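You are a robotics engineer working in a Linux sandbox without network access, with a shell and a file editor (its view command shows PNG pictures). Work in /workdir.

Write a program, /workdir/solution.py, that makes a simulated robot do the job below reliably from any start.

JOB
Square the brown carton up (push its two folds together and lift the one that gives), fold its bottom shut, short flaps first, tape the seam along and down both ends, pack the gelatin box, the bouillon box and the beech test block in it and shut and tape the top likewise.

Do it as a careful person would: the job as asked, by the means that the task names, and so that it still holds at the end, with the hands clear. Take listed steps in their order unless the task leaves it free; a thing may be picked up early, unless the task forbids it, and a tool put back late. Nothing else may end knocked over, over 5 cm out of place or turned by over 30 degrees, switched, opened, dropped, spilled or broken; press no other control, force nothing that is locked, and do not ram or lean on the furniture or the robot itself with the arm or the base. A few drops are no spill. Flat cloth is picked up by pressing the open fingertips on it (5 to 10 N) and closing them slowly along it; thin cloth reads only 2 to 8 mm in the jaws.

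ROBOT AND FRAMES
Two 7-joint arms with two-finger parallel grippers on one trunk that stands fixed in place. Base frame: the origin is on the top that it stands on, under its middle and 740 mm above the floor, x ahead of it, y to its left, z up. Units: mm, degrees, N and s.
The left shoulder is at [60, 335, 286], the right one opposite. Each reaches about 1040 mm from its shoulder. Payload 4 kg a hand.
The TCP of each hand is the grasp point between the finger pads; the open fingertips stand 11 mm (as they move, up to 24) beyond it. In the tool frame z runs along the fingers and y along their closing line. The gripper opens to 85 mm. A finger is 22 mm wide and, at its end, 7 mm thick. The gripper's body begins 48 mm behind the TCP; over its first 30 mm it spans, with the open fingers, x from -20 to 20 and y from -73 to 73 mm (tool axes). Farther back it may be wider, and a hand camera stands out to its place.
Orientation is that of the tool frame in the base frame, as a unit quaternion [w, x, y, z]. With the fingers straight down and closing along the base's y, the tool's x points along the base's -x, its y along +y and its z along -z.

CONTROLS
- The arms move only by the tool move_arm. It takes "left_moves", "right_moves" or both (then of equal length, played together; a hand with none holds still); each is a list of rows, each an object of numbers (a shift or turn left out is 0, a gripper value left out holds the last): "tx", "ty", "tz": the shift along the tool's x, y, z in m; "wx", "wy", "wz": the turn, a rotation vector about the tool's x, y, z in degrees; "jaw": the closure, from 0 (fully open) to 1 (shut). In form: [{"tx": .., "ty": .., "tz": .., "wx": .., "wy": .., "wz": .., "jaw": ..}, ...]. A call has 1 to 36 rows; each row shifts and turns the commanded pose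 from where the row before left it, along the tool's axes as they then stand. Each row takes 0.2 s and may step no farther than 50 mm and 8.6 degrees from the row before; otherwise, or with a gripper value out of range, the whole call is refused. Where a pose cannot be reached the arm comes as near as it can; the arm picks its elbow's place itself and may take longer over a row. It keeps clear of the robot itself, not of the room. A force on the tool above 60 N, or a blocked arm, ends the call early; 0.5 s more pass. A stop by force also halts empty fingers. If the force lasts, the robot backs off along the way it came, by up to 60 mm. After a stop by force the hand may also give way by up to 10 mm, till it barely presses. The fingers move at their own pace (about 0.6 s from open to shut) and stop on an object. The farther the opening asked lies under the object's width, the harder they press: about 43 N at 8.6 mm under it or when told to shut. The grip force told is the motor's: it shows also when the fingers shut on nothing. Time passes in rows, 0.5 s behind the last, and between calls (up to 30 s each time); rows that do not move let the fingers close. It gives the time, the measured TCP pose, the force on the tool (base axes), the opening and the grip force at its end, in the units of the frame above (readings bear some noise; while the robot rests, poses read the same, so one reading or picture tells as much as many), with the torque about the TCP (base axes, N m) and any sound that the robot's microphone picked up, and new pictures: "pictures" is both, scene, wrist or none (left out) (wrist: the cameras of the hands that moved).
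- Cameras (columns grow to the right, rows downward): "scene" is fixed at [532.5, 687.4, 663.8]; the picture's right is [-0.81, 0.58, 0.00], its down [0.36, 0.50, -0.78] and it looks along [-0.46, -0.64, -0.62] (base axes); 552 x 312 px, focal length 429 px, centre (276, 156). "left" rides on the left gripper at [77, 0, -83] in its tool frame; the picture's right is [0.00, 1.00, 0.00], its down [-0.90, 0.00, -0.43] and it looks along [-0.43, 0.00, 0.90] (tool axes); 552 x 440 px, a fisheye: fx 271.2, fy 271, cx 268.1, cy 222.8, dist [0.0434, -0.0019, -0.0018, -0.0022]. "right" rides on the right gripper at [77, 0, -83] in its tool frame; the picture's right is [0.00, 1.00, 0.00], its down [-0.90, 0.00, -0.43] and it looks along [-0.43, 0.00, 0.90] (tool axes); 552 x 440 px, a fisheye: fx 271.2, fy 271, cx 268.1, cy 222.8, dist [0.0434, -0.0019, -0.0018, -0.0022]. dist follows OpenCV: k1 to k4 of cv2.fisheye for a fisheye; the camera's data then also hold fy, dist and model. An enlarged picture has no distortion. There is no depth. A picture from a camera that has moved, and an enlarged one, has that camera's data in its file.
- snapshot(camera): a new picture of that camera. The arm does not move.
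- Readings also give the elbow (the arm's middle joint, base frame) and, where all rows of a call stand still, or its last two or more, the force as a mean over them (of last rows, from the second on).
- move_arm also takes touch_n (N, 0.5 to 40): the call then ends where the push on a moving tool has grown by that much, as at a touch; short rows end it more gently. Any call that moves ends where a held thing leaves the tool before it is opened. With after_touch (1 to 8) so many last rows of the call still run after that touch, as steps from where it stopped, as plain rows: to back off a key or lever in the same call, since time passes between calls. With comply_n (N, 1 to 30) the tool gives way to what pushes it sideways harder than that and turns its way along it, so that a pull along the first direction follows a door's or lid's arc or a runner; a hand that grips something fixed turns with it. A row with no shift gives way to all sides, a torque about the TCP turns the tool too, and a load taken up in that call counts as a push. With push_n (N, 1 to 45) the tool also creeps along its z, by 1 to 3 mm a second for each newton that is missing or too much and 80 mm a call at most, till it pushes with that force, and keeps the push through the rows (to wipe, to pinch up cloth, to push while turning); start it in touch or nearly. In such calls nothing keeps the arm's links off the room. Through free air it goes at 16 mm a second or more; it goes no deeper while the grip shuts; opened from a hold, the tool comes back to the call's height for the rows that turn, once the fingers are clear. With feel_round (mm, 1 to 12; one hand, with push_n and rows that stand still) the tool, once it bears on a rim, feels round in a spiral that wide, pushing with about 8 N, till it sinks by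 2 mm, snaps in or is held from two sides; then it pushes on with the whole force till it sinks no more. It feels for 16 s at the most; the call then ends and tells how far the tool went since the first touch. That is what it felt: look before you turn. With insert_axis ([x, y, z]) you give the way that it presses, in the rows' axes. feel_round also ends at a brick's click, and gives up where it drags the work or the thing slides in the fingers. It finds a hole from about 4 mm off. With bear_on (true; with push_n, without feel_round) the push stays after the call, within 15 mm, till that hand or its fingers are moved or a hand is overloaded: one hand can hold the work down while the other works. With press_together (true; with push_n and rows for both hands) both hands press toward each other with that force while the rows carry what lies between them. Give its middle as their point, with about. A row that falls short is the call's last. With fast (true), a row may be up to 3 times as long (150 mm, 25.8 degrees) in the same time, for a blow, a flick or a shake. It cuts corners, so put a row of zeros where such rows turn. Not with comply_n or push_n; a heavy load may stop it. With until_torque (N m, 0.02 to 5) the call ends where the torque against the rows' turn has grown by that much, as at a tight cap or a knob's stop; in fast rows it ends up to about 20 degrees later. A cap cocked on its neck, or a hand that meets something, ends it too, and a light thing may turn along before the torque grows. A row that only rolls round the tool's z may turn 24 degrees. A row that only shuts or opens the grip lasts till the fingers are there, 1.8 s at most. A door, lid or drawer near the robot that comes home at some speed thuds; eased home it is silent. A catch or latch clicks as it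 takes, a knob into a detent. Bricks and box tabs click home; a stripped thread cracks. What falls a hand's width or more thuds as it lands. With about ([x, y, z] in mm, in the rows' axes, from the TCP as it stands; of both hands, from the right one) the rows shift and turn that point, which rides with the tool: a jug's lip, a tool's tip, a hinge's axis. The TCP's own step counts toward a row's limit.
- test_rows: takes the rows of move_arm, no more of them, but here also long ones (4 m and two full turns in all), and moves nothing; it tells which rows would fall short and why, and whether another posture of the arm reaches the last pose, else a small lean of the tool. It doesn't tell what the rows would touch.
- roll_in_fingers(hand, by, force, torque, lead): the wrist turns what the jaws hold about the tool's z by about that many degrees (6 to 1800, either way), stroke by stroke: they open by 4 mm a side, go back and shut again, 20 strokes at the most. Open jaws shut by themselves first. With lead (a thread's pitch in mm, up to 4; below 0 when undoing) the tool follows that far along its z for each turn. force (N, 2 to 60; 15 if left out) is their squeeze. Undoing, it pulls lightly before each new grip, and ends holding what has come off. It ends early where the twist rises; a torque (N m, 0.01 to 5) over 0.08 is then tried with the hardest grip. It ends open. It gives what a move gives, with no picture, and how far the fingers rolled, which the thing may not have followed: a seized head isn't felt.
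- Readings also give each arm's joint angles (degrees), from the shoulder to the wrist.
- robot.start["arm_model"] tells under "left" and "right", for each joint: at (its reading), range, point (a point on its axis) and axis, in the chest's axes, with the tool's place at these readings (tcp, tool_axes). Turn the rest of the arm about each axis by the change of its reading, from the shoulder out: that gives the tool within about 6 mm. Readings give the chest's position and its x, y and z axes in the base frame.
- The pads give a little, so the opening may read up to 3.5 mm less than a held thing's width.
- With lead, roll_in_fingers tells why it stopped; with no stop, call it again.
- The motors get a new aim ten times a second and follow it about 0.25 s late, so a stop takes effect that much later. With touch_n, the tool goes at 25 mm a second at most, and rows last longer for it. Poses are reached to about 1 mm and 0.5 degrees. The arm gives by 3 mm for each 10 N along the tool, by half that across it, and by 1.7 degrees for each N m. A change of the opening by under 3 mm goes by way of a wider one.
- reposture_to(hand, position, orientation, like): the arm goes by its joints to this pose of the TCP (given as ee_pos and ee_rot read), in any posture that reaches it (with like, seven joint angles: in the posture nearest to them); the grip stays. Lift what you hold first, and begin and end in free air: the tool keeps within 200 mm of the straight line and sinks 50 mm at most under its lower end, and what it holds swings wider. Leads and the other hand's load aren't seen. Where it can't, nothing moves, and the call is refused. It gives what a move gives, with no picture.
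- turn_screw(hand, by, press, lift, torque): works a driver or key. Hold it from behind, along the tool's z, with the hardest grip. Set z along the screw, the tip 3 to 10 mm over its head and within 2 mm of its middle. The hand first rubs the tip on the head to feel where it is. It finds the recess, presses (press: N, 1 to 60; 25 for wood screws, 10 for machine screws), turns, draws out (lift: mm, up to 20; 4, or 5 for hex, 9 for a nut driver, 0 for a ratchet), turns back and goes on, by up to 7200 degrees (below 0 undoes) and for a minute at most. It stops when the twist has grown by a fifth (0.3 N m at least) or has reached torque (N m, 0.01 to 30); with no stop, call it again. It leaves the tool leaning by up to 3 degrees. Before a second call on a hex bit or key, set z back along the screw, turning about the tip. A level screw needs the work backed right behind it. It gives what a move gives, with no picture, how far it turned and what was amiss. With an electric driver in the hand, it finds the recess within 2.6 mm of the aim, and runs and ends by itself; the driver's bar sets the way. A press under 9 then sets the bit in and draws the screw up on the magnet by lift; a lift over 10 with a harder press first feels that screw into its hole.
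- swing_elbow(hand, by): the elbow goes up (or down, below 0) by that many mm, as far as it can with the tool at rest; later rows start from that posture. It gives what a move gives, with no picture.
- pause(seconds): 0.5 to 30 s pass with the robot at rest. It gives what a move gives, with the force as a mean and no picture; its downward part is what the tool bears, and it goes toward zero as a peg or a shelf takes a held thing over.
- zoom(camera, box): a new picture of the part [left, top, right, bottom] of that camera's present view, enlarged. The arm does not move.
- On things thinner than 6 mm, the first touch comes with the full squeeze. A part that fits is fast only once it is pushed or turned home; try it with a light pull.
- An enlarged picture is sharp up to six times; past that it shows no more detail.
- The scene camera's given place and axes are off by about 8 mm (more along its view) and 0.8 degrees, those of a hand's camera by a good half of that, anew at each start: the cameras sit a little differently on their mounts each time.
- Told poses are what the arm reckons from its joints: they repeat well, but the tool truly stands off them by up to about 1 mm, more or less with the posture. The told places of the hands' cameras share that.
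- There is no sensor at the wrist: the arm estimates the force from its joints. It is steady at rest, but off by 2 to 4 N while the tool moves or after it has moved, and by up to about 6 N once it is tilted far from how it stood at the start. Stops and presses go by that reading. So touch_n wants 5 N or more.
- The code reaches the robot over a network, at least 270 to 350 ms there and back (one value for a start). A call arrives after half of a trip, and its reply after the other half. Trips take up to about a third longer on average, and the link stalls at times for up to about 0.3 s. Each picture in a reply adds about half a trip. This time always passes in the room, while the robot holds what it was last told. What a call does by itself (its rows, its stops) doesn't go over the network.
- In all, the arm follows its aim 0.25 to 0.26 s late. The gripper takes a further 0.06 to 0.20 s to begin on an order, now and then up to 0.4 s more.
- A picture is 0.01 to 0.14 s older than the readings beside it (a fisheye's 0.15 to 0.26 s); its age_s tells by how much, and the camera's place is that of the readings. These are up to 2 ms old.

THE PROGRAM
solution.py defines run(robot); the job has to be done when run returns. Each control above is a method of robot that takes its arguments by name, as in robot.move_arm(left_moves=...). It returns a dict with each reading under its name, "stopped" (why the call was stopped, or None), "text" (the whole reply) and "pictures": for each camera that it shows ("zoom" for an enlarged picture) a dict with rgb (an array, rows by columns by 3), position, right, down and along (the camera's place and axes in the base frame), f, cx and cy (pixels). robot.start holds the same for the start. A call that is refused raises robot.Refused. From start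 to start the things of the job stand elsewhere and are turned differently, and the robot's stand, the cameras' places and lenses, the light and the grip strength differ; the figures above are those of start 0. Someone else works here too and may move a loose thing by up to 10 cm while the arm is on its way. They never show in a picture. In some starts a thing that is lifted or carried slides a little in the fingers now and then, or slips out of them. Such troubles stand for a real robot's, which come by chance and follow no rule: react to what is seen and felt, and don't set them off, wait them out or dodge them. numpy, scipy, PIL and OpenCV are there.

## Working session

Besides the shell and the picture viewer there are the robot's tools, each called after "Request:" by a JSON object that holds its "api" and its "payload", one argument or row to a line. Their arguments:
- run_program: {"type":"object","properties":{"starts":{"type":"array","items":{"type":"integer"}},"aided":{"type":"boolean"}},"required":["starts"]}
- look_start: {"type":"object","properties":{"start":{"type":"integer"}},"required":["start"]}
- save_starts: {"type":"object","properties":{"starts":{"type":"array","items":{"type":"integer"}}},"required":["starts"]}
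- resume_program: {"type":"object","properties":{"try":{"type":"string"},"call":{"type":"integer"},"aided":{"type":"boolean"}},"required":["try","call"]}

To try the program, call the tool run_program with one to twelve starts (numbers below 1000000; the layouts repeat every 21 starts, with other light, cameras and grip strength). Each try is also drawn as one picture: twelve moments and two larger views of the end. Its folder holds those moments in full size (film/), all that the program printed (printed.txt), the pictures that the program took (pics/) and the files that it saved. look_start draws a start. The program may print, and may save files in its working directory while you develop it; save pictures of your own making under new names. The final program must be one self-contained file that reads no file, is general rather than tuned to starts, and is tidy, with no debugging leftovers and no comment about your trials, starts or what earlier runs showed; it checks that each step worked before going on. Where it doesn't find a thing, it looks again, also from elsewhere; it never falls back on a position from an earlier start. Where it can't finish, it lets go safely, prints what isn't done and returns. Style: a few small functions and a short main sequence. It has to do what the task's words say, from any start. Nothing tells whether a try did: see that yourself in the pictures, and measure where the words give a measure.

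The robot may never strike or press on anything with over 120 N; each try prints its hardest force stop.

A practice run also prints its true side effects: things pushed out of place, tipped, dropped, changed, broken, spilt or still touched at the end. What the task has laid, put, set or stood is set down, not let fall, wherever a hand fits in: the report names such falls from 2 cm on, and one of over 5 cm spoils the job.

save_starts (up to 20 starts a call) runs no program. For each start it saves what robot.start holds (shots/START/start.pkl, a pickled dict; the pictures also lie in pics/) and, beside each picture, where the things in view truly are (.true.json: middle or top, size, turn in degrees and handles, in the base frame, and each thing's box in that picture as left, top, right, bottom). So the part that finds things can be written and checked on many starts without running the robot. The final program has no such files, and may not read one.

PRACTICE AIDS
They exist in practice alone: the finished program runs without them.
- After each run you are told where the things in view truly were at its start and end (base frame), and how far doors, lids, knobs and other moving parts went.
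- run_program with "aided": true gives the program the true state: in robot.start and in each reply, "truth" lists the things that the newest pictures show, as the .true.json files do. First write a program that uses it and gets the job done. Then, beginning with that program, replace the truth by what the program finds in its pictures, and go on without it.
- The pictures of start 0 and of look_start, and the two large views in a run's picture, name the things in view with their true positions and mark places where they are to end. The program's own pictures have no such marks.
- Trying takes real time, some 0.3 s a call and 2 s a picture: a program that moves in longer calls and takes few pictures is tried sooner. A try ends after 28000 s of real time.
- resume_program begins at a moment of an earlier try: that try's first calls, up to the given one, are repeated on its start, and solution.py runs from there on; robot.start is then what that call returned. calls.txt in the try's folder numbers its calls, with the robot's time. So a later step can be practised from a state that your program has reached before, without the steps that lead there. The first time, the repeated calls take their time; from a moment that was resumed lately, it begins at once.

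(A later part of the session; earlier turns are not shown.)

```bash
cd /workdir; sed -n 1,290p src/f_job.py
```

```text
# ---------------------------------------------------------------- picking and placing

OVER_FLAPS = 200


def from_above(T, height=110):
    return [shifted(T, height * Z), T]


def first(options, what):
    for option in options:
        return option
    raise Failed(f"no arm can reach {what}")


def carry(arms, h, A, B, height=110):
    """Down to A, up again, across, and down to B."""
    return from_above(A) + arms.swing(h, shifted(A, height * Z), shifted(B, height * Z)) + [B]


def pick_up(scene, thing, h, grip, width, way=from_above):
    """Takes a thing in a posture that suits the way that the hand is to go from the grip's pose."""
    arms = scene.arms
    path = scene.approach(thing, lambda: {h: way(thing.pose @ grip)})[h]
    arms.set_opening([h], min(85, width + 32))
    if not arms.move({h: path[:2]}, step=10, touch_n=12):
        raise Failed(f"the fingers came down on something at the {thing.name}")
    if thing is scene.gun:
        arms.set_opening([h], 0)
    else:
        arms.close_gently(h, width)
    if not arms.grips(h) or not -6 < arms.opening(h) - width < 4:
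        raise Failed(f"the fingers missed the {thing.name}")
    arms.held[h] = thing, grip
    arms.shift([h], 110 * Z, step=20)


def put_down(scene, h, goal, height=110):
    arms = scene.arms
    thing, grip = arms.held[h]
    arms.reach({h: from_above(goal @ grip, height)})
    if thing is scene.gun:
        grip = scene.grip_on_gun()
    if not arms.move({h: shifted(goal @ grip, 22 * Z)}, step=10, touch_n=12):
        arms.move({h: shifted(goal @ grip, height * Z)}, step=20)
        raise Failed(f"the {thing.name} came down on something")
    arms.move({h: shifted(goal @ grip, -6 * Z)}, step=3, touch_n=7)
    thing.pose = goal
    del arms.held[h]
    arms.set_opening([h], arms.opening(h) + 8)
    arms.shift([h], height * Z, step=20)


def item_grips(arms, item, T, leans, depth, room=8, carton_pose=None):
    """The hands and grips with which the item can be taken at T, also with the open carton at carton_pose."""
    boxes = [thing.box() for thing in arms.standing() if thing is not item]
    if carton_pose is not None:
        boxes.append((shifted(carton_pose, 90 * Z), np.array([110, 121, 90]) + room / 2))
    for lean, h, out in itertools.product(leans, HANDS[::1 if T[1, 3] > 0 else -1], (X, -X)):
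        grip = pose((item.size[2] + 20 - depth) * Z, leaning(out, lean))
        hand = carried(T @ grip, hand_balls(item.size[1] + 12))
        if all(box_gap(hand, *box) > -3 for box in boxes) and arms.can(h, from_above(T @ grip), room):
            yield h, grip


def work_zone(scene):
    """Boxes round the parts of the bench that the carton and the hands will sweep before the packing is done."""
    carton, site = copy(scene.carton), pose(scene.site[:3, 3])
    zone = [spanning(site, [-138, -138, 0], [138, 138, 0])]
    if carton.stance != "upright":
        zone += [spanning(site, [0, -135, 0], [155, 135, 0]), spanning(site, [-45, -600, 0], [140, 600, 0])]
    if carton.stance == "lying":
        zone += [(T, carton.bounds()[1] + 15) for start in (carton.pose, scene.flat_place) for T in sliding(scene, start)]
        if carton.form[0] <= 18:
            carton.pose = scene.flat_place
        hand = carried(np.array(pinning(carton, *way_to_pin(scene.arms, carton))[:3]), hand_balls(0)).reshape(-1, 4)
        zone += [(lying_at(x, y, 0), np.full(3, min(r, 28) + 12)) for x, y, z, r in hand if z - r < 37]
    return zone


def in_the_way(item, T, zone, margin=0):
    return any(within(carried(T, item.shape), box, margin).any() for box in zone)


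def free_places(scene, item, radius):
    """Places for the item outside the work zone and a hand's width from other things, those near the site first."""
    zone = work_zone(scene) + [(T, half + [25, 40, 0]) for T, half in (t.box() for t in scene.arms.standing() if t is not item)]
    spots = GRID[::2, ::2][(scene.open_bench & (norm(GRID - scene.site[:3, 3], axis=2) < radius))[::2, ::2]]
    spots = spots[within(spots, scene.bench, -36) & ~np.any([within(spots, box, 25) for box in zone], 0)]
    for p, yaw in itertools.product(sorted(spots, key=lambda p: norm(p - scene.site[:3, 3])), range(0, 180, 45)):
        T = lying_at(*p[:2], yaw)
        if not in_the_way(item, T, zone, 5) and scene.arms.room(carried(T, item.balls())) > 10:
            yield T


def ways_to_pack(scene, item, T, carton_pose, room):
    """The hands, grips and slots that take the item from T into the carton, with the hand's camera over its middle."""
    for h, grip in item_grips(scene.arms, item, T, (0, 10, -10), 14, room, carton_pose):
        slot = shifted(item.slot, 7 * Z) @ lying_at(0, 0, 180 * (grip[0, 0] < 0))
        if scene.arms.can(h, carry(scene.arms, h, T @ grip, carton_pose @ slot @ grip, OVER_FLAPS), room):
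            yield h, grip, slot


def shift_item(scene, item, places):
    """Takes the item to the first of the places that a hand can carry it to."""
    arms = scene.arms
    arms.rest(*HANDS)
    grips = list(item_grips(arms, item, item.pose, (0, 20, -20, 35), 20))
    goals = (place @ lying_at(0, 0, yaw) for place in places for yaw in (0, 180))
    h, grip, goal = first(((h, grip, goal) for goal in goals for h, grip in grips if arms.can(h, [goal @ grip], 18)
                           and arms.can(h, carry(arms, h, item.pose @ grip, goal @ grip))), f"a free place for the {item.name}")
    pick_up(scene, item, h, grip, item.size[1], lambda T: carry(arms, h, T, goal @ grip))
    put_down(scene, h, goal)
    scene.find(item, [scene.picture(h)])


def places_to_pack_from(scene, item, carton_pose):
    return (T for T in free_places(scene, item, 470) if any(ways_to_pack(scene, item, T, carton_pose, 15)))


def set_aside(scene, item):
    """Takes an item out of the carton's way, if possible to where it can be packed from."""
    if in_the_way(item, item.pose, work_zone(scene)):
        in_reach = (T for T in free_places(scene, item, 950) if any(item_grips(scene.arms, item, T, (0, 20), 20, 40, scene.site)))
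        shift_item(scene, item, itertools.chain(places_to_pack_from(scene, item, scene.site), in_reach))


def pack(scene, item):
    arms, carton = scene.arms, scene.carton
    arms.rest(*HANDS)
    if not any(ways_to_pack(scene, item, item.pose, carton.pose, 3)):
        shift_item(scene, item, places_to_pack_from(scene, item, carton.pose))
    h, grip, slot = first(ways_to_pack(scene, item, item.pose, carton.pose, 3), f"the {item.name}")
    pick_up(scene, item, h, grip, item.size[1], lambda T: carry(arms, h, T, carton.pose @ slot @ grip, OVER_FLAPS))
    scene.approach(carton, lambda: {h: from_above(carton.pose @ slot @ grip, OVER_FLAPS)})
    put_down(scene, h, carton.pose @ slot, OVER_FLAPS)
    arms.things.remove(item)


# ---------------------------------------------------------------- setting the carton up

def sliding(scene, start):
    """The flat carton's way to its place. It turns with the fingers only while it slides, so a short way gets a detour."""
    detour = max(0, 80 - apart(start, scene.flat_place)[0]) * SIDE[scene.gun_hand] * Y
    return [shifted(between(start, scene.flat_place, k / 4), detour * sin(45 * k)) for k in range(5)]


def drag_into_place(scene):
    """Slides the flat carton under the fingertips to where both hands reach its folds."""
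    arms, carton = scene.arms, scene.carton

    def way(grip):
        return from_above(carton.pose @ grip, 170) + [T @ grip for T in sliding(scene, carton.pose)[1:]]

    for slack in (1, 1.2, 1.5, 2.5):
        if near(carton.pose, scene.flat_place, 14 * slack, 4 * slack):
            return
        arms.rest(*HANDS)
        grips = [pose([x, 0, 14], leaning(out, 0)) for x in (0, -60, 60) for out in (X, -X, Y, -Y)]
        h, grip = first(((h, grip) for grip in grips for h in HANDS if arms.can(h, way(grip))), "the flat carton")
        path = scene.approach(carton, lambda: {h: way(grip)})[h]
        arms.move({h: shifted(path[1], 18 * Z)})
        arms.move({h: path[1]}, step=4)
        arms.move({h: path[2:]}, step=10, angle=3)
        arms.shift([h], 100 * Z)
        carton.pose = scene.flat_place
        scene.look_at_carton()
    raise Failed("the flat carton does not follow the fingers")


def against(point, out, lean, depth, forward):
    """Shut fingers whose flank touches point from the side out, depth above their tips, the wrist tipped ahead."""
    ahead = unit(X - out * out[0])
    R = leaning(out, lean)
    R = axes(R[:, 2] * cos(forward) - ahead * sin(forward), R[:, 0])
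    return pose(point - R @ [-11, 0, 22 - depth], R)


def at_low_fold(carton, angle, push):
    """The hand that backs the fold which stays on the bench, while the walls stand at this angle."""
    e, late = carton.pose[:3, 0], max(0, angle - 50)
    return against(carton.low_fold() + (push - BOARD * sin(angle)) * e + (5 + late / 5) * Z, -e, 0.7 * late, 0, 32 + late / 4)


def at_high_fold(carton, angle, push=0):
    """The hand on the fold that gives: under it with the fingers' flank, and past upright with their tips."""
    e = carton.pose[:3, 0]
    foot = carton.low_fold() + (LENGTH - push) * e + BOARD * Z
    along, normal = cos(angle) * e + sin(angle) * Z, sin(angle) * e - cos(angle) * Z
    lean, depth = np.interp(angle, [0, 40], [0, 10]), np.interp(angle, [2, 20, 45], [0.4, 8, 14])
    T = against(foot + WIDTH * along + BOARD * normal, e, lean, depth, 32)
    return T if angle < 90 else touching(foot + (WIDTH - 18) * along + BOARD * normal, T[:3, :3], -normal)


def fold_hands(carton):
    """The hand for the fold that gives, and the hand for the other fold."""
    return HANDS[::1 if carton.pose[1, 0] > 0 else -1]


def push_open(scene):
    """Pushes the two folds together and lifts the one that gives."""
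    arms, carton = scene.arms, scene.carton
    if carton.form[0] > 18:
        return
    drag_into_place(scene)
    (lifter, stopper), low, high = fold_hands(carton), partial(at_low_fold, carton), partial(at_high_fold, carton)
    arms.set_opening(HANDS, 0)
    paths = scene.approach(carton, lambda: {stopper: from_above(low(2, -15), 90) + [low(55, 0), low(88, 0)],
                                            lifter: from_above(high(2, -15), 90) + [high(55), high(88)]})
    arms.move({h: path[:2] for h, path in paths.items()}, step=20)
    arms.move({stopper: low(2, 12), lifter: high(2, 14)}, step=3)
    arms.move({lifter: [high(10, 13), high(20, 11)]}, step=3)
    sweep = [(a, np.interp(a, [20, 55], [3, 0])) for a in np.r_[20:88:16j]] + [(a, 0) for a in np.r_[80:22:9j]] + [(22, -15)]
    arms.move({stopper: [low(*place) for place in sweep], lifter: [high(*place) for place in sweep]}, step=14)
    arms.shift(HANDS, 90 * Z)
    carton.open_to(33)
    scene.look_at_carton()
    if carton.form[0] <= 18:
        raise Failed("the fold did not give")


def pinning(carton, swing, lean):
    """The path on which the fingertips pin a lower flap to the bench. They come from ahead, or from swing further round."""
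    e, ahead = carton.pose[:3, 0], carton.pose[:3, 1] * np.sign(carton.pose[0, 1])
    R = leaning(e * sin(swing) - ahead * cos(swing), -lean)
    T = touching(carton.low_fold() + 98 * e + np.copysign(112, cos(swing)) * ahead + BOARD * Z, R, -Z)
    return [shifted(T, 8 * Z - 50 * R[:, 2]), shifted(T, 8 * Z)] + 3 * [shifted(T, -7 * Z)]


def way_to_pin(arms, carton):
    def fits(way):
        return any(room > 0 for _, room, _, _ in arms.ways(fold_hands(carton)[1], pinning(carton, *way), True, 100))

    return first(filter(fits, [(0, 52), (152, 58), (152, 62), (152, 65), (160, 65)]), "a flap to pin")


def square_up(scene):
    """Pins a flap to the bench and takes the walls past upright, as they spring back."""
    arms, carton = scene.arms, scene.carton
    if carton.form[0] > 72:
        return
    (lifter, pinner), high = fold_hands(carton), partial(at_high_fold, carton)
    arms.set_opening(HANDS, 0)
    way = way_to_pin(arms, carton)
    paths = scene.approach(carton, lambda: {pinner: pinning(carton, *way),
                                            lifter: from_above(high(carton.form[0] - 6, -15), 90) + [high(55), high(88), high(135)]})
    arms.move({h: path[:2] for h, path in paths.items()}, step=20)
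    arms.move({pinner: paths[pinner][2]}, step=3)
    arms.move({lifter: [high(a) for a in np.linspace(carton.form[0] - 6, 127, 20)]})
    arms.move({lifter: [high(a) for a in range(129, 144, 2)]}, touch_n=10)
    arms.move({lifter: [high(a) for a in np.linspace(128, 70, 9)] + [high(70, -20)]})
    arms.move({lifter: shifted(arms.aim[lifter], 60 * Z), pinner: paths[pinner][1]}, step=12)
    arms.move({pinner: paths[pinner][0]})
    carton.open_to(80)
    scene.look_at_carton()
    if carton.form[0] <= 72:
        raise Failed("the carton does not stay open")


def roll_over(scene, grasp, half, start, end, goal, stance):
    """Holds the carton between both hands at grasp, rolls it about the line between them and sets it down at goal.

    start and end tell where the hands' cameras point: 0 is ahead, 90 up and 180 back.
    """
    arms, carton = scene.arms, scene.carton

    def hand(h, angle, gap):
        out, camera, lean = SIDE[h] * Y, X * cos(angle) + Z * sin(angle), 15 * cos(angle)
        R = axes(-out * cos(lean) - camera * sin(lean), camera)
        return pose(out * (half + gap + 11 * abs(sin(lean))) - 22.5 * R[:, 2], R)

    def plan():
        point, yaw = carried(carton.pose, grasp[None])[0], (bearing(carton.pose[:3, 0]) + 45) % 90 - 45
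        frame = pose(point, turn(Z, yaw))
        corners = carried(inv(frame) @ carton.pose, carton.solids(carton.form).reshape(-1, 3))
        paths = {h: [frame @ hand(h, start, gap) for gap in (45, 10, -8)] for h in HANDS}
        for share in np.linspace(0, 1, abs(end - start) // 6):
            low = (corners @ turn(Y, (start - end) * share).T).min(0)
            x, y, _ = point + (goal - point) * share
            x = max(x + 55 * sin(180 * share ** 0.8), 92 - low[0])
            frame = pose([x, y, 12 - low[2]], turn(Z, yaw * (1 - share)))
            for h in HANDS:
                paths[h].append(frame @ hand(h, start + (end - start) * share, -8))
        return paths

    arms.set_opening(HANDS, 25)
    paths = scene.approach(carton, plan)
    arms.move({h: path[:2] for h, path in paths.items()})
    arms.move({h: path[2] for h, path in paths.items()}, step=4)
    if (arms.give("left") - arms.give("right"))[1] < 6:
```

```bash
cd /workdir; sed -n 290,540p src/f_job.py; cat src/g_main.py
```

```text
    if (arms.give("left") - arms.give("right"))[1] < 6:
        raise Failed("the hands do not feel the carton between them")
    arms.move({h: path[3:] for h, path in paths.items()}, step=12)
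    arms.shift(HANDS, -16 * Z, step=3, touch_n=7)
    arms.move({h: shifted(arms.aim[h], 55 * SIDE[h] * Y) for h in HANDS}, step=6)
    centre = turn(Y, start - end) @ (carton.box()[0][:3, 3] - carried(carton.pose, grasp[None])[0]) + goal
    carton.pose = lying_at(*centre[:2], 90 * round(bearing(carton.pose[:3, 0]) / 90))
    carton.stance, carton.form = stance, np.array([90.0, 0, 0])
    scene.look_at_carton()
    if abs(carton.form[2]) > 35:
        raise Failed("the carton does not stand with its open flaps up")


def stand_on_its_top(scene):
    angles, x = ((0, 90), 222) if scene.carton.pose[0, 1] < 0 else ((90, 0), 250)
    roll_over(scene, np.array([0, 22, 102]), LENGTH / 2 + BOARD, *angles, x * X, "inverted")


def turn_upright(scene):
    half = LENGTH / 2 if abs(scene.site[1, 0]) > 0.5 else WIDTH / 2
    roll_over(scene, 98 * Z, half + BOARD, 180, 0, scene.site[:3, 3], "upright")


def slide_to_site(scene, slack=1):
    """Takes the standing carton by a long flap and slides it round till it stands as the site does."""
    arms, carton = scene.arms, scene.carton

    def way(grip):
        return from_above(carton.pose @ grip, 70) + [
            shifted(between(carton.pose, scene.site, k / 10), 3 * (k < 10) * Z) @ grip for k in range(1, 11)]

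    for _ in range(3):
        if apart(carton.pose, scene.site)[1] > 110:
            carton.pose = carton.pose @ lying_at(0, 0, 180)
        if near(carton.pose, scene.site, 12 * slack, 5 * slack):
            return
        h = OTHER[scene.gun_hand]
        arms.rest(scene.gun_hand)
        arms.set_opening([h], 45)
        grips = [pose([0, 77 * side, carton.rim], turn(X, side * carton.form[2])) @ pose(63 * Z, leaning(out, 0))
                 for side in (-1, 1) for out in (X, -X)]
        grip = first((grip for grip in grips if arms.can(h, way(grip))), "the carton's flap")
        path = scene.approach(carton, lambda: {h: way(grip)})[h]
        arms.move({h: path[:2]}, step=20)
        arms.set_opening([h], 0)
        arms.move({h: path[2:]}, step=15, angle=5)
        arms.set_opening([h], 45)
        arms.shift([h], 70 * Z)
        carton.pose = scene.site
        scene.look_at_carton()
    raise Failed("the carton does not turn with the hand")


# ---------------------------------------------------------------- flaps and tape

def on_flaps(scene, kind, angles, inside=False):
    """Paths on which the fingertips of the two hands follow a pair of flaps through these angles."""
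    carton, paths = scene.carton, {}
    axis, half, drop, radius, lean, thick = {"short": (X, LENGTH / 2, BOARD, 55, 12, 4),
                                             "long": (Y, WIDTH / 2, 0, 50, 20, 1)}[kind]
    toward_gun_hand = np.sign((carton.pose[:3, :3] @ axis) @ [1, SIDE[scene.gun_hand], 0])
    for h, out in ((OTHER[scene.gun_hand], -toward_gun_hand * axis), (scene.gun_hand, toward_gun_hand * axis)):
        paths[h] = []
        for a in angles:
            along, normal = Z * cos(a) - out * sin(a), out * cos(a) + Z * sin(a)
            R = leaning(out, np.interp(a, [-30, 25, 100, 150], [0, lean, lean, 0]))
            point = half * out + (carton.rim - drop) * Z + radius * along + (0 if inside else thick) * normal
            paths[h].append(carton.pose @ touching(point, R, normal if inside else -normal))
    return paths


def bend_flaps(scene, kind, start, end, back):
    """Bends a pair of flaps from start to end and follows them back. Returns False if they jam on the way."""
    arms, inside = scene.arms, end < start

    def sweep(a, b):
        return on_flaps(scene, kind, np.linspace(a, b, int(abs(b - a) / 8) + 2), inside)

    arms.set_opening(HANDS, 25 if kind == "short" else 42)
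    paths = scene.approach(scene.carton, lambda: {
        h: from_above(shifted(path[0], (0 if inside else 25) * path[0][:3, 0] * [1, 1, 0]), 70) + path
        for h, path in sweep(start, end).items()})
    free = arms.move(paths, step=20, touch_n=18)
    if free:
        arms.move(sweep(end, back))
    arms.move({h: shifted(arms.aim[h], (scene.carton.rim + 130 - arms.aim[h][2, 3]) * Z) for h in HANDS}, step=20)
    return free


def spread_long_flaps(scene):
    if not bend_flaps(scene, "long", scene.carton.form[2] + 20, -80, -30):
        raise Failed("the long flaps do not bend outward")
    scene.carton.form[2] = -40
    scene.look_at_carton()


def fold_flaps(scene):
    """Overbends the short flaps so that they stay level, then creases the long ones over them."""
    carton = scene.carton
    if carton.form[2] > 15:
        spread_long_flaps(scene)
    bend_flaps(scene, "short", min(carton.form[1], 60) - 5, 168, 85)
    carton.form[1] = 90
    if not bend_flaps(scene, "long", carton.form[2] - 12, 91, 30):
        raise Failed("the long flaps jam on the short ones")
    carton.form[2] = 45
    scene.look_at_carton()


class Taping:
    """Poses and moves of the hand with the tape gun. Places are the roller's, from the middle of the seam."""

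    END = LENGTH / 2 + BOARD + Gun.ROLLER_RADIUS
    DOWN, PUSH = -47, 8

    def __init__(self, scene, grip):
        self.arms, self.h, self.carton = scene.arms, scene.gun_hand, scene.carton
        self.grip, self.offset = grip, np.zeros(3)

    def seam(self):
        return self.carton.pose @ pose((self.carton.rim + 2.5) * Z + self.offset)

    def tool(self, x, z, tilt, force=0 * Z):
        """The aim at which the roller presses with that force, as the arm gives."""
        roller = self.seam() @ pose([x, 0, z], axes(Y, Z * sin(tilt) - X * cos(tilt)))
        T, force = roller @ inv(Gun.ROLLER) @ self.grip, self.carton.pose[:3, :3] @ force
        lever = roller[:3, 3] - T[:3, 3]
        return shifted(T, 0.45 * force + 3e-5 * np.cross(np.cross(lever, force), lever))

    def outline(self):
        return [self.tool(*place) for place in (
            (-self.END - 14, 50, -22), (-self.END - 14, self.DOWN, -22), (-self.END, 12, -22), (-5, 12, -22),
            (0, 12, -22), (self.END, 12, 15), (self.END, self.DOWN, 15), (self.END, self.DOWN, -8), (self.END + 40, 20, 0))]

    def press(self, x, z, tilt, normal):
        """Rolls to a place, and corrects the carton's place by where the roller bears on it."""
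        for _ in range(5):
            self.arms.move({self.h: self.tool(x, z, tilt, -self.PUSH * normal)}, step=5, angle=3)
            roller = inv(self.seam()) @ self.arms.at(self.h) @ inv(self.grip) @ Gun.ROLLER
            miss = normal @ (roller[:3, 3] - [x, 0, z])
            self.offset += miss * normal
            if abs(miss) < 1.5 + 2 * abs(normal[0]):
                return
        raise Failed("the roller does not bear on the carton")

    def start(self):
        """Up the first end and along the first half of the seam."""
        arms, h, top = self.arms, self.h, Gun.ROLLER_RADIUS
        arms.move({h: self.outline()[:2]}, step=15)
        for z in (self.DOWN, -8):
            self.press(-self.END, z, -22, -X)
        arms.move({h: [self.tool(-113, 6, -22), self.tool(-110, top - 1, -22)]}, step=3)
        for x in (-100, -55, -5):
            self.press(x, top, -22, Z)

    def finish(self):
        """Along the second half of the seam and down the other end, where tipping the gun back cuts the tape."""
        arms, h, top = self.arms, self.h, Gun.ROLLER_RADIUS
        for x, tilt in ((30, -18), (70, -2), (105, 15)):
            self.press(x, top, tilt, Z)
        corner = [self.tool(self.END - top + 15 * sin(a), 14 * cos(a), 15) for a in (0, 30, 60, 90)]
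        arms.move({h: corner + [self.tool(self.END + 2, -8, 15)]}, step=4)
        for z in (-10, self.DOWN):
            self.press(self.END, z, 15, X)
        for tilt in range(8, -17, -6):
            blade = max(0, 13.8 * cos(tilt) - 24 * sin(tilt) - top)
            arms.move({h: self.tool(self.END + blade, self.DOWN, tilt, -self.PUSH * X)}, angle=3)
            if "snap" in arms.reply["text"]:
                break
        arms.shift([h], 45 * self.carton.pose[:3, 0], step=8)
        arms.shift([h], 100 * Z)


def holding(carton, x, y, height, aside=1):
    """A hand whose fingertips press on the long flaps: square across the seam, or leant aside for the tape gun."""
    R = leaning(heading(-43 * aside), 24 + 15 * aside)
    return carton.pose @ touching(np.array([x, y, carton.rim + 2.5 + height]), R, -Z)


def hold_shut(scene, holder, postures):
    """Presses the long flaps down, and sees where that has left the carton."""
    arms, carton = scene.arms, scene.carton
    holds = [(62, 0, 100, 0), (62, 0, 46, 0), (62, 0, 44), (62, 0, -16)]
    arms.move(scene.approach(carton, lambda: {holder: [holding(carton, *hold) for hold in holds]}, postures), step=6, angle=5)
    shut = copy(carton)
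    shut.form = np.array([carton.form[0], 90, 90])
    found = scene.fit(shut, [scene.picture(holder)], [carton.pose])
    if not (2 < arms.give(holder)[2] < 13 and found and near(found[0], carton.pose, 22, 9)):
        raise Failed("the long flaps do not lie shut under the fingers")
    carton.pose = found[0]


def look_at_end(scene, end):
    """A picture of the seam and of one end of the carton."""
    arms, carton = scene.arms, scene.carton

    def views():
        for h, across, height in itertools.product(HANDS[::1 if edge[1] > -end * 120 else -1], (0, -70, 70), (270, 330)):
            eye = carried(carton.pose, np.array([[end * 240, across, carton.rim + height]]))[0]
            for up in (end * X, -Y, Y):
                yield h, view(eye, edge, carton.pose[:3, :3] @ up)

    edge = carried(carton.pose, np.array([[end * LENGTH / 2, 0, carton.rim]]))[0]
    arms.rest(*HANDS)
    return scene.picture_from(*first(((h, T) for h, T in views() if arms.can(h, [T], 35)), "a view of the carton's end"))


def is_taped(carton, picture, end):
    """Whether one half of the seam and the wall below it look unlike the bare card beside them."""
    looks = np.dstack([picture.tint, 0.5 * np.log(picture.grey + 4.0)])
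    on_top = [(end * x, carton.rim + 3) for x in range(0, 101, 5)]
    on_wall = [(end * (LENGTH / 2 + BOARD), carton.rim - down) for down in range(14, 31, 2)]
    for places in (on_top, on_wall):
        lines = carried(carton.pose, np.array([[[x, y, z] for x, z in places] for y in (-12, 12, -40, 40)]))
        seen = picture.sample(looks, lines)
        if np.mean(norm(seen[:2] - seen[2:], axis=2).max(0) > 0.13) < 0.85:
            return False
    return True


def tape_seam(scene):
    """One hand holds the long flaps shut while the other draws the tape over them and down both ends."""
    arms, carton, gun = scene.arms, scene.carton, scene.gun
    h, holder = scene.gun_hand, OTHER[scene.gun_hand]
    arms.rest(*HANDS)
    grips = [pose([x, 0, 31], leaning(X, -lean)) for lean, x in ((45, 28), (45, 8), (52, -10), (58, -24), (68, -24), (25, 28))]
    grip = first((grip for grip in grips if arms.can(h, from_above(gun.pose @ grip))
                  and arms.can(h, Taping(scene, grip).outline())), "the tape gun")
    pick_up(scene, gun, h, grip, 22)
    taping, ahead, beside = Taping(scene, grip), (62, 0, -16), (15, -55, -5)
    postures = arms.best_postures({h: taping.outline(), holder: [holding(carton, *hold) for hold in 4 * [ahead] + 5 * [beside]]})
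    hold_shut(scene, holder, postures)
    arms.reach({h: taping.outline()}, postures)
    taping.grip = scene.grip_on_gun()
    taping.start()
    arms.shift([holder], 40 * Z, step=6)
    arms.move({holder: [holding(carton, 50, -58, 35), holding(carton, 15, -55, 12)]}, step=15, opening=17)
    arms.move({holder: holding(carton, *beside)}, step=4)
    taping.grip = scene.grip_on_gun()
    taping.finish()
    arms.move({holder: holding(carton, 15, -60, 60)}, step=10)
    arms.rest(holder)
    put_down(scene, h, gun.pose)
    carton.form[2] = 90
    pictures = {end: look_at_end(scene, end) for end in (-1, 1)}
    scene.find(carton, list(pictures.values()))
    if not all(is_taped(carton, picture, end) for end, picture in pictures.items()):
        raise Failed("the tape does not lie along the seam and down both ends")


# ---------------------------------------------------------------- the job

def steps(scene):
    yield "find the things", Scene.survey
    for item in scene.items:
        yield f"move the {item.name} out of the way", partial(set_aside, item=item)
    yield "bring the carton within reach", drag_into_place
    yield "push the carton open", push_open
    yield "square it up", square_up
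    yield "stand it bottom up", stand_on_its_top
    yield "turn it for taping", slide_to_site
    yield "fold the bottom shut", fold_flaps
    yield "tape the bottom", tape_seam
    yield "turn the carton over", turn_upright
    yield "open the top wide", spread_long_flaps
    for item in scene.items:
        yield f"pack the {item.name}", partial(pack, item=item)
    yield "fold the top shut", fold_flaps
    yield "tape the top", tape_seam


def let_go(scene):
    """Draws empty hands back, returns what a hand holds to where it took it, and rests the arms."""
    arms = scene.arms
    for h in HANDS:
        if h not in arms.held:
            if arms.reply[h + "_finger_force"] > 2.5:
                arms.set_opening([h], min(85, arms.opening(h) + 12))
            with suppress(Failed):
                arms.shift([h], -70 * arms.aim[h][:3, 2], step=10)
    arms.rest(*HANDS)
    for h, (thing, _) in list(arms.held.items()):
        put_down(scene, h, thing.pose)
    arms.rest(*HANDS)


def recover(scene):
    """Lets go, looks where everything is, and puts right what has strayed."""
    let_go(scene)
    if scene.site is not None:
        scene.find_all([picture for h in HANDS for picture in scene.look_round(h)])
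        for item in scene.items:
            if item in scene.arms.things:
                set_aside(scene, item)
        if scene.carton.stance != "lying" and scene.carton.form[2] < 70:
            slide_to_site(scene, 2)


def attempt(scene, step, tries=4):
    """Does a step, and begins it anew after a mishap."""
    for k in range(tries):
        try:
            if k:
                recover(scene)
            return step(scene)
        except (Failed, scene.robot.Refused) as mishap:
            if k == tries - 1:
                raise
            print(f"Trying again: {mishap}.")


def run(robot):
    scene = Scene(robot)
    to_do = list(steps(scene))
    try:
        while to_do:
            attempt(scene, to_do[0][1])
            del to_do[0]
    except (Failed, robot.Refused) as mishap:
        print(f"Gave up: {mishap}. Not done: {'; '.join(name for name, _ in to_do)}.")
    with suppress(Failed, robot.Refused):
        let_go(scene)
```

```bash
cd /workdir; cat src/z_dev.py; cat dev/lib.py; cat dev/mk.sh dev/lg.sh dev/all.sh; ls dev; ls runs | tail -30
```

```text
# ---- development wrapper (never part of the final file)
import pickle, time, glob, traceback, sys
np.set_printoptions(precision=1, suppress=True, linewidth=190)
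exec(open('/workdir/dev/config.py').read())
class Spy:
    def __init__(s, robot):
        s.r, s.start, s.n, s.truth, s.fresh, s.Refused = robot, robot.start, 0, {}, set(), robot.Refused
        s.dry = robot.__class__.__name__ == 'Dry'
        s.log = open('/tmp/log.txt' if s.dry else 'log.txt', 'w', buffering=1)
    def say(s, *a): print(*a, file=s.log)
    def move_arm(s, **kw):
        s.n += 1; r = s.r.move_arm(**kw)
        extra = [l[:90] for l in r['text'].split('\n') if l and not l.startswith(('left_', 'right_', 'chest', 'clock', 'pictures')) and 'joints allow' not in l]
        s.say(f"  #{s.n} t={r['clock']:.0f}", *[f"{h[0]}{np.array(r[h+'_ee_pos'])} F{np.round(r[h+'_ft_force']).astype(int)} w={r[h+'_grip_width']}/{r[h+'_finger_force']:.0f}" for h in HANDS if h + '_moves' in kw], *extra)
        if not s.dry and WATCH and any(f.name in WATCH for f in traceback.extract_stack()):
            cam = s.r.start['pictures'].get('scene') or s.__dict__.setdefault('cam', None) or s.r.snapshot(camera='scene')['pictures']['scene']; s.cam = cam
            d = s.focus() - cam['position']; u, v = (cam['f'] * (d @ cam[k]) / (d @ cam['along']) + cam[c] for k, c in (('right', 'cx'), ('down', 'cy')))
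            u, v = np.clip(u, 50, 500), np.clip(v, 36, 275); s.r.zoom(camera='scene', box=[int(u - 48), int(v - 34), int(u + 48), int(v + 34)])
            for h in WATCH_HANDS: s.r.snapshot(camera=h)
        return r
    def reposture_to(s, **kw):
        try: r = s.r.reposture_to(**kw)
        except s.Refused as e: s.say('  REFUSED', kw['hand'], np.round(kw['position']), np.round(kw['like']), e); raise
        s.n += 1; h = kw['hand']; q = np.array(r[h + '_joint angles'])
        s.say(f"  #{s.n} t={r['clock']:.0f} hop {h[0]}{np.round(r[h+'_ee_pos']).astype(int)} q={q.round().astype(int)} off={np.abs(q-kw['like']).max():.0f}", r['stopped'] or '', *[np.round(kw['like'])] * bool(np.abs(q-kw['like']).max() > 10))
        return r
    def snapshot(s, camera):
        s.n += 1; r = s.r.snapshot(camera=camera)
        for t in r.get('truth') or []: s.truth[t['name'].replace('brown carton', 'c').strip()] = dict(t, n=s.n)
        return r
def true_state(spy, thing, since):
    t = {k: v for k, v in spy.truth.items() if v['n'] >= since}
    if isinstance(thing, Item) and thing.name in t:
        v = t[thing.name]; yaw = v['yaw'] + 90 * (thing.size[0] < thing.size[1])
        if thing.pose is not None: yaw += 180 * (heading(yaw) @ thing.pose[:3, 0] < 0)
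        return lying_at(*v['centre'][:2], yaw), thing.form
    if isinstance(thing, Gun) and 'red tape gun' in t:
        v = t['red tape gun']; return lying_at(*v['centre'][:2], v['yaw']) @ pose([-89.2, -18.4, 0]), thing.form
    if isinstance(thing, Carton) and 'c' in t:
        A = spy.truth; v = t['c']; c = np.array(v['centre'], float)
        walls = sorted([(A[k]['n'], 180 - A[k]['now'] if 'back' in k else A[k]['now']) for k in A if k.endswith('wall')])
        a = walls[-1][1] if walls else thing.form[0]
        if thing.stance == 'lying': return lying_at(*c[:2], v['yaw']) @ pose(75 * cos(a) * X), np.array([a, 0, 0])
        end = 'top' if thing.stance == 'upright' else 'bottom'; sg = 1 if end == 'top' else -1
        flaps = [np.mean([A[k]['now'] for k in (f'c {w} {end} flap' for w in ws) if k in t] or [thing.form[i + 1]]) for i, ws in enumerate((('left', 'right'), ('front', 'back')))]
        T = lying_at(*c[:2], v['yaw']); sg = np.sign((inv(T) @ thing.pose)[1, 3])
        T = T @ pose([75 * cos(a), sg * (75 * sin(a) + 2), 0])
        return T @ lying_at(0, 0, 180 * (T[:3, 0] @ thing.pose[:3, 0] < 0)), np.array([a if sg > 0 else 180 - a, *flaps])
class DevScene(Scene):
    def picture(s, h):
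        if s.robot.dry: return None
        shot = s.robot.snapshot(camera=h)['pictures'][h]; balls = np.vstack([TRUNK, *map(s.arms.balls, HANDS)])
        p = Picture(shot, balls).correct(*s.calibration[h]); p.n = s.robot.n
        pickle.dump((h, {k: v for k, v in shot.items()}, balls), open(f'shot{p.n:03d}.pkl', 'wb'))
        return p
    def grip_on_gun(s):
        before = s.arms.held[s.gun_hand][1]
        if s.robot.dry: return before
        g = Scene.grip_on_gun(s); D = before @ inv(g); t = s.robot.truth.get('red tape gun', {})
        s.robot.say('GRIP roller moved', (D @ Gun.ROLLER - Gun.ROLLER)[:3, 3], 'tip', turn_of(D[:3, :3])[1].round(1),
                    'true centre', carried(g @ inv(s.arms.at(s.gun_hand)), np.array([t['centre']], float))[0] if t.get('n') == s.robot.n else '')
        return g
    def recognise(s, thing, pictures):
        if s.robot.dry: return True
        before = thing.pose, thing.form.copy(); t0 = time.process_time()
        ok = Scene.recognise(s, thing, pictures); seen = thing.pose, thing.form
        if before[0] is not None: thing.pose, thing.form = before
        true = true_state(s.robot, thing, min(p.n for p in pictures)); thing.pose, thing.form = seen
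        msg = f"see {thing.name} {[p.n for p in pictures]} ok={ok} q={np.round(s.quality,2).tolist()} {time.process_time()-t0:.1f}s"
        if ok: msg += f" at {thing.pose[:2,3]} {bearing(thing.pose[:3,0]):.1f} {thing.form}"
        if true and ok: D = inv(true[0]) @ thing.pose; msg += f" ERR {D[:2,3]} {bearing(D[:3,0]):.1f} true form {true[1]}"
        s.robot.say(msg)
        s.cases.append(dict(name=thing.name, stance=getattr(thing, 'stance', None), before=before, true=true, shots=[p.n for p in pictures], step=s.step))
        if USE_TRUTH and true: thing.pose, thing.form = true; return True
        if USE_TRUTH and before[0] is not None: thing.pose, thing.form = before; return True
        return ok
_print = print
def print(*a, **k):
    if a and str(a[0]).startswith('Trying again'): SPY[0].say('MISHAP', a[0][14:], *[f.name for f in traceback.extract_tb(sys.exc_info()[2])][1:])
    _print(*a, **k)
SPY = [None]
def zoom_at(robot, camera, point, half):
    r = robot.snapshot(camera=camera); cam = r['pictures'][camera]; d = point - cam['position']
    x, y, z = (d @ cam[k] for k in ('right', 'down', 'along')); rho = np.hypot(x, y)
    k = cam['f'] / z if camera == 'scene' else cam['f'] * np.arctan2(rho, z) * (1 + 0.04 * np.arctan2(rho, z) ** 2) / rho
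    u, v = np.clip(k * x + cam['cx'], half, 551 - half), np.clip(k * y + cam['cy'], half, cam['rgb'].shape[0] - 1 - half)
    robot.zoom(camera=camera, box=[int(u - half), int(v - half * 0.8), int(u + half), int(v + half * 0.8)])
    return {t['name']: t for t in r.get('truth') or []}
def state_of(scene):
    a = scene.arms
    return dict(n=scene.robot.n, reply={k: v for k, v in a.reply.items() if k not in ('pictures', 'truth')}, aim=a.aim, furniture=a.furniture, truth=scene.robot.truth,
                things=[(t.pose, t.form, getattr(t, 'stance', None), t in a.things) for t in [scene.carton, scene.gun, *scene.items]],
                start={k: v for k, v in scene.robot.start.items() if k not in ('pictures', 'truth')},
                scene={k: getattr(scene, k) for k in ('calibration', 'bench', 'open_bench', 'site', 'gun_hand')})
def restore(spy, st):
    spy.start, spy.n, spy.truth = st['start'], st['n'], st['truth']; scene = DevScene(spy); a = scene.arms
    a.reply, a.aim, a.furniture = st['reply'], dict(st['aim']), st['furniture']; scene.__dict__.update(st['scene'])
    for t, (T, form, stance, there) in zip(list(a.things), st['things']):
        t.pose, t.form = T, form
        if stance: t.stance = stance
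        if not there: a.things.remove(t)
    scene.flat_place = lying_at(215, 0, 90) if scene.gun_hand == 'left' else lying_at(238, 0, -90)
    return scene
def run(robot, resume=None, stop=None):
    resume, stop = resume or RESUME, stop or STOP
    spy = SPY[0] = Spy(robot); k0 = 0; t0 = time.time()
    if resume:
        k0 = resume[1]; scene = restore(spy, pickle.load(open(glob.glob(f'/workdir/runs/{resume[0]}')[0] + f'/state{k0:02d}.pkl', 'rb')))
    else: scene = DevScene(spy)
    scene.cases = []; spy.focus = lambda: next(((scene.arms.at(h) @ inv(g) @ (Gun.ROLLER if t is scene.gun else np.eye(4)))[:3, 3] for h, (t, g) in scene.arms.held.items()), scene.carton.box()[0][:3, 3])
    if EXP:
        scene.arms.reply = robot.start; scene.arms.aim = {h: scene.arms.at(h) for h in HANDS}; scene.step = k0
        g = dict(globals(), scene=scene, spy=spy, robot=robot, arms=scene.arms, carton=scene.carton)
        try: exec(open(f'/workdir/dev/{EXP}.py').read(), g)
        except Exception: spy.say(traceback.format_exc(limit=-4)); print('EXP FAILED')
        return
    for k, (name, step) in enumerate([*steps(scene), ('end', None)]):
        if k < k0: continue
        if not spy.dry: pickle.dump(state_of(scene), open(f'state{k:02d}.pkl', 'wb'))
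        if k >= stop or not step: break
        scene.step = k; spy.say(f"STEP {k} {name}: call {spy.n} clock {scene.arms.reply['clock']:.0f} real {time.time()-t0:.0f}")
        try: attempt(scene, step, 1 if spy.dry else RETRY or 1)
        except Exception as e:
            spy.say(traceback.format_exc(limit=-4)); print('FAILED', k, name, repr(e)[:200]); break
        finally:
            if not spy.dry: pickle.dump(scene.cases, open('cases.pkl', 'wb'))
    print('reached', k, 'call', spy.n, 'clock', round(scene.arms.reply['clock']), 'real', round(time.time() - t0))
import sys,glob,pickle,json
for f in sorted(glob.glob('/workdir/src/[a-y]*.py')): exec(compile(open(f).read(),f,'exec'))
np.set_printoptions(precision=1,suppress=True,linewidth=170)
def state(run,k): return pickle.load(open(f'/workdir/runs/{run}/state{k:02d}.pkl','rb'))
def shot(run,n):
    h,s,b=pickle.load(open(f'/workdir/runs/{run}/shot{n:03d}.pkl','rb')); p=Picture(s,b).correct(*state(run,int(sorted(glob.glob(f'/workdir/runs/{run}/state*'))[-1][-6:-4]))['scene']['calibration'][h]); p.rgb=flat(s); return p
def flat(s):
    angle=np.arccos(RAYS[...,2]); scale=np.polyval([*s['dist'][::-1],1],angle**2)/np.sinc(angle/np.pi)
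    return cv2.remap(s['rgb'],(RAYS[...,:2]*scale[...,None]*(s['f'],s['fy'])+(s['cx'],s['cy'])).astype(np.float32),None,cv2.INTER_CUBIC)
def pic(path):
    s=json.load(open(path[:-4]+'.json')); s['rgb']=cv2.imread(path)[...,::-1].copy(); return s
def load(run,k):
    import types
    st=state(run,k); sc=Scene(types.SimpleNamespace(start=st['start'])); a=sc.arms
    a.reply,a.aim,a.furniture=st['reply'],dict(st['aim']),st['furniture']; sc.__dict__.update(st['scene'])
    for t,(T,form,stance,there) in zip(list(a.things),st['things']):
        t.pose,t.form=T,form
        if stance: t.stance=stance
    return sc
def best(arms,h,path,n=150):
    ch=arms.chain[h]; path=subdivided([path],40,10)[0]; runs=ch.follow(path,np.random.RandomState(0).uniform(ch.low,ch.high,(n,7))*0.85)
    if not len(runs): return 0,-99,-99,None
    play=np.minimum(runs-ch.low,ch.high-runs).min((1,2)); room=arms.clearance(h,runs.reshape(-1,7),True,True).reshape(len(runs),-1).min(1)
    i=np.argmax(np.minimum(play,room/2)); return len(runs),round(play[i]),round(room[i]),runs[i]
#!/bin/bash
# mk.sh 'RESUME=..;STOP=..'  -> development build
cd /workdir; echo "EXP=None; RESUME=None; STOP=99; USE_TRUTH=True; RETRY=False; WATCH=(); WATCH_HANDS=(); $1" > dev/config.py; cat src/*.py > solution.py; python3 -m py_compile solution.py
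#!/bin/bash
# lg.sh RUN [from-step] [hops] : compact log
sed -n "/STEP ${2:-}/,\$p" /workdir/runs/$1/log.txt | if [ -z "$3" ]; then grep -v ' hop .*off=[0-9] $'; else cat; fi | grep -E '^( +#|  REF|[A-Za-z<])' | grep -v '^Traceback' | sed -E 's/stopped in row ([0-9]+) \((.)[a-z]* hand\): the force on the tool changed.*/TOUCH \2\1/; s/true form/true/; s/ +/ /g; s/\[ /[/g; s/ \]/]/g; s/ok=True //; s/ [0-9.]+s at/ at/; s/hardest press.*//; s/it found no way there; nothing moved//; s/; the c[a-z ]*$//; s/ true \[\]//; s/stops so far.*//' | cut -c1-160
#!/bin/bash
# all.sh STOP [runs] : dry run of every layout
cd /workdir; export OMP_NUM_THREADS=1; S=${1:-99}; shift; R=${@:-$(cd runs; ls -d 036* 042*)}
echo $R | tr ' ' '\n' | xargs -P2 -I{} sh -c "timeout 400 python3 dev/park.py $S {} 2>&1 | grep -v -e WHY -e prefix -e 'trunk other' | tr '\n' ' '; echo" > /tmp/p1.txt
sed -E 's/ +/ /g; s/\[ /[/g; s/tap (l|r)([0-9]+) [^z]*z/tap \1\2 z/g; s/>\[(198 -111|263 -113|230 -41|213 120|211 55|283 88)\]//g; s/ z[0-9]+//g; s/7h.-tap:-?[0-9]+//; s/reached 18 call//; s/ \| tap l45//g; s/NEAR *$//; s/clock//; s/\| pin \(0, 52\)/|/' /tmp/p1.txt
__pycache__
all.sh
cases.py
config.py
data.py
dry.py
dry2.py
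ed.py
exp1.py
hand.png
holds.py
lg.sh
lib.py
maps.py
mk.sh
park.py
plan.py
prog.py
resurvey.py
sheet.py
showmaps.py
steps.py
tapeinit.py
topview.py
v.py
042_start5
042_start6
042_start7
042_start8
043_start0
044_start0
045_start0
046_start0
047_start0
047_start12
047_start2
047_start3
048_start0
049_start3
050_start0
050_start12
050_start2
050_start3
051_start0
052_start0
053_start0
053_start12
053_start2
053_start3
054_start0
055_start0
056_start1
056_start12
056_start14
056_start2
```

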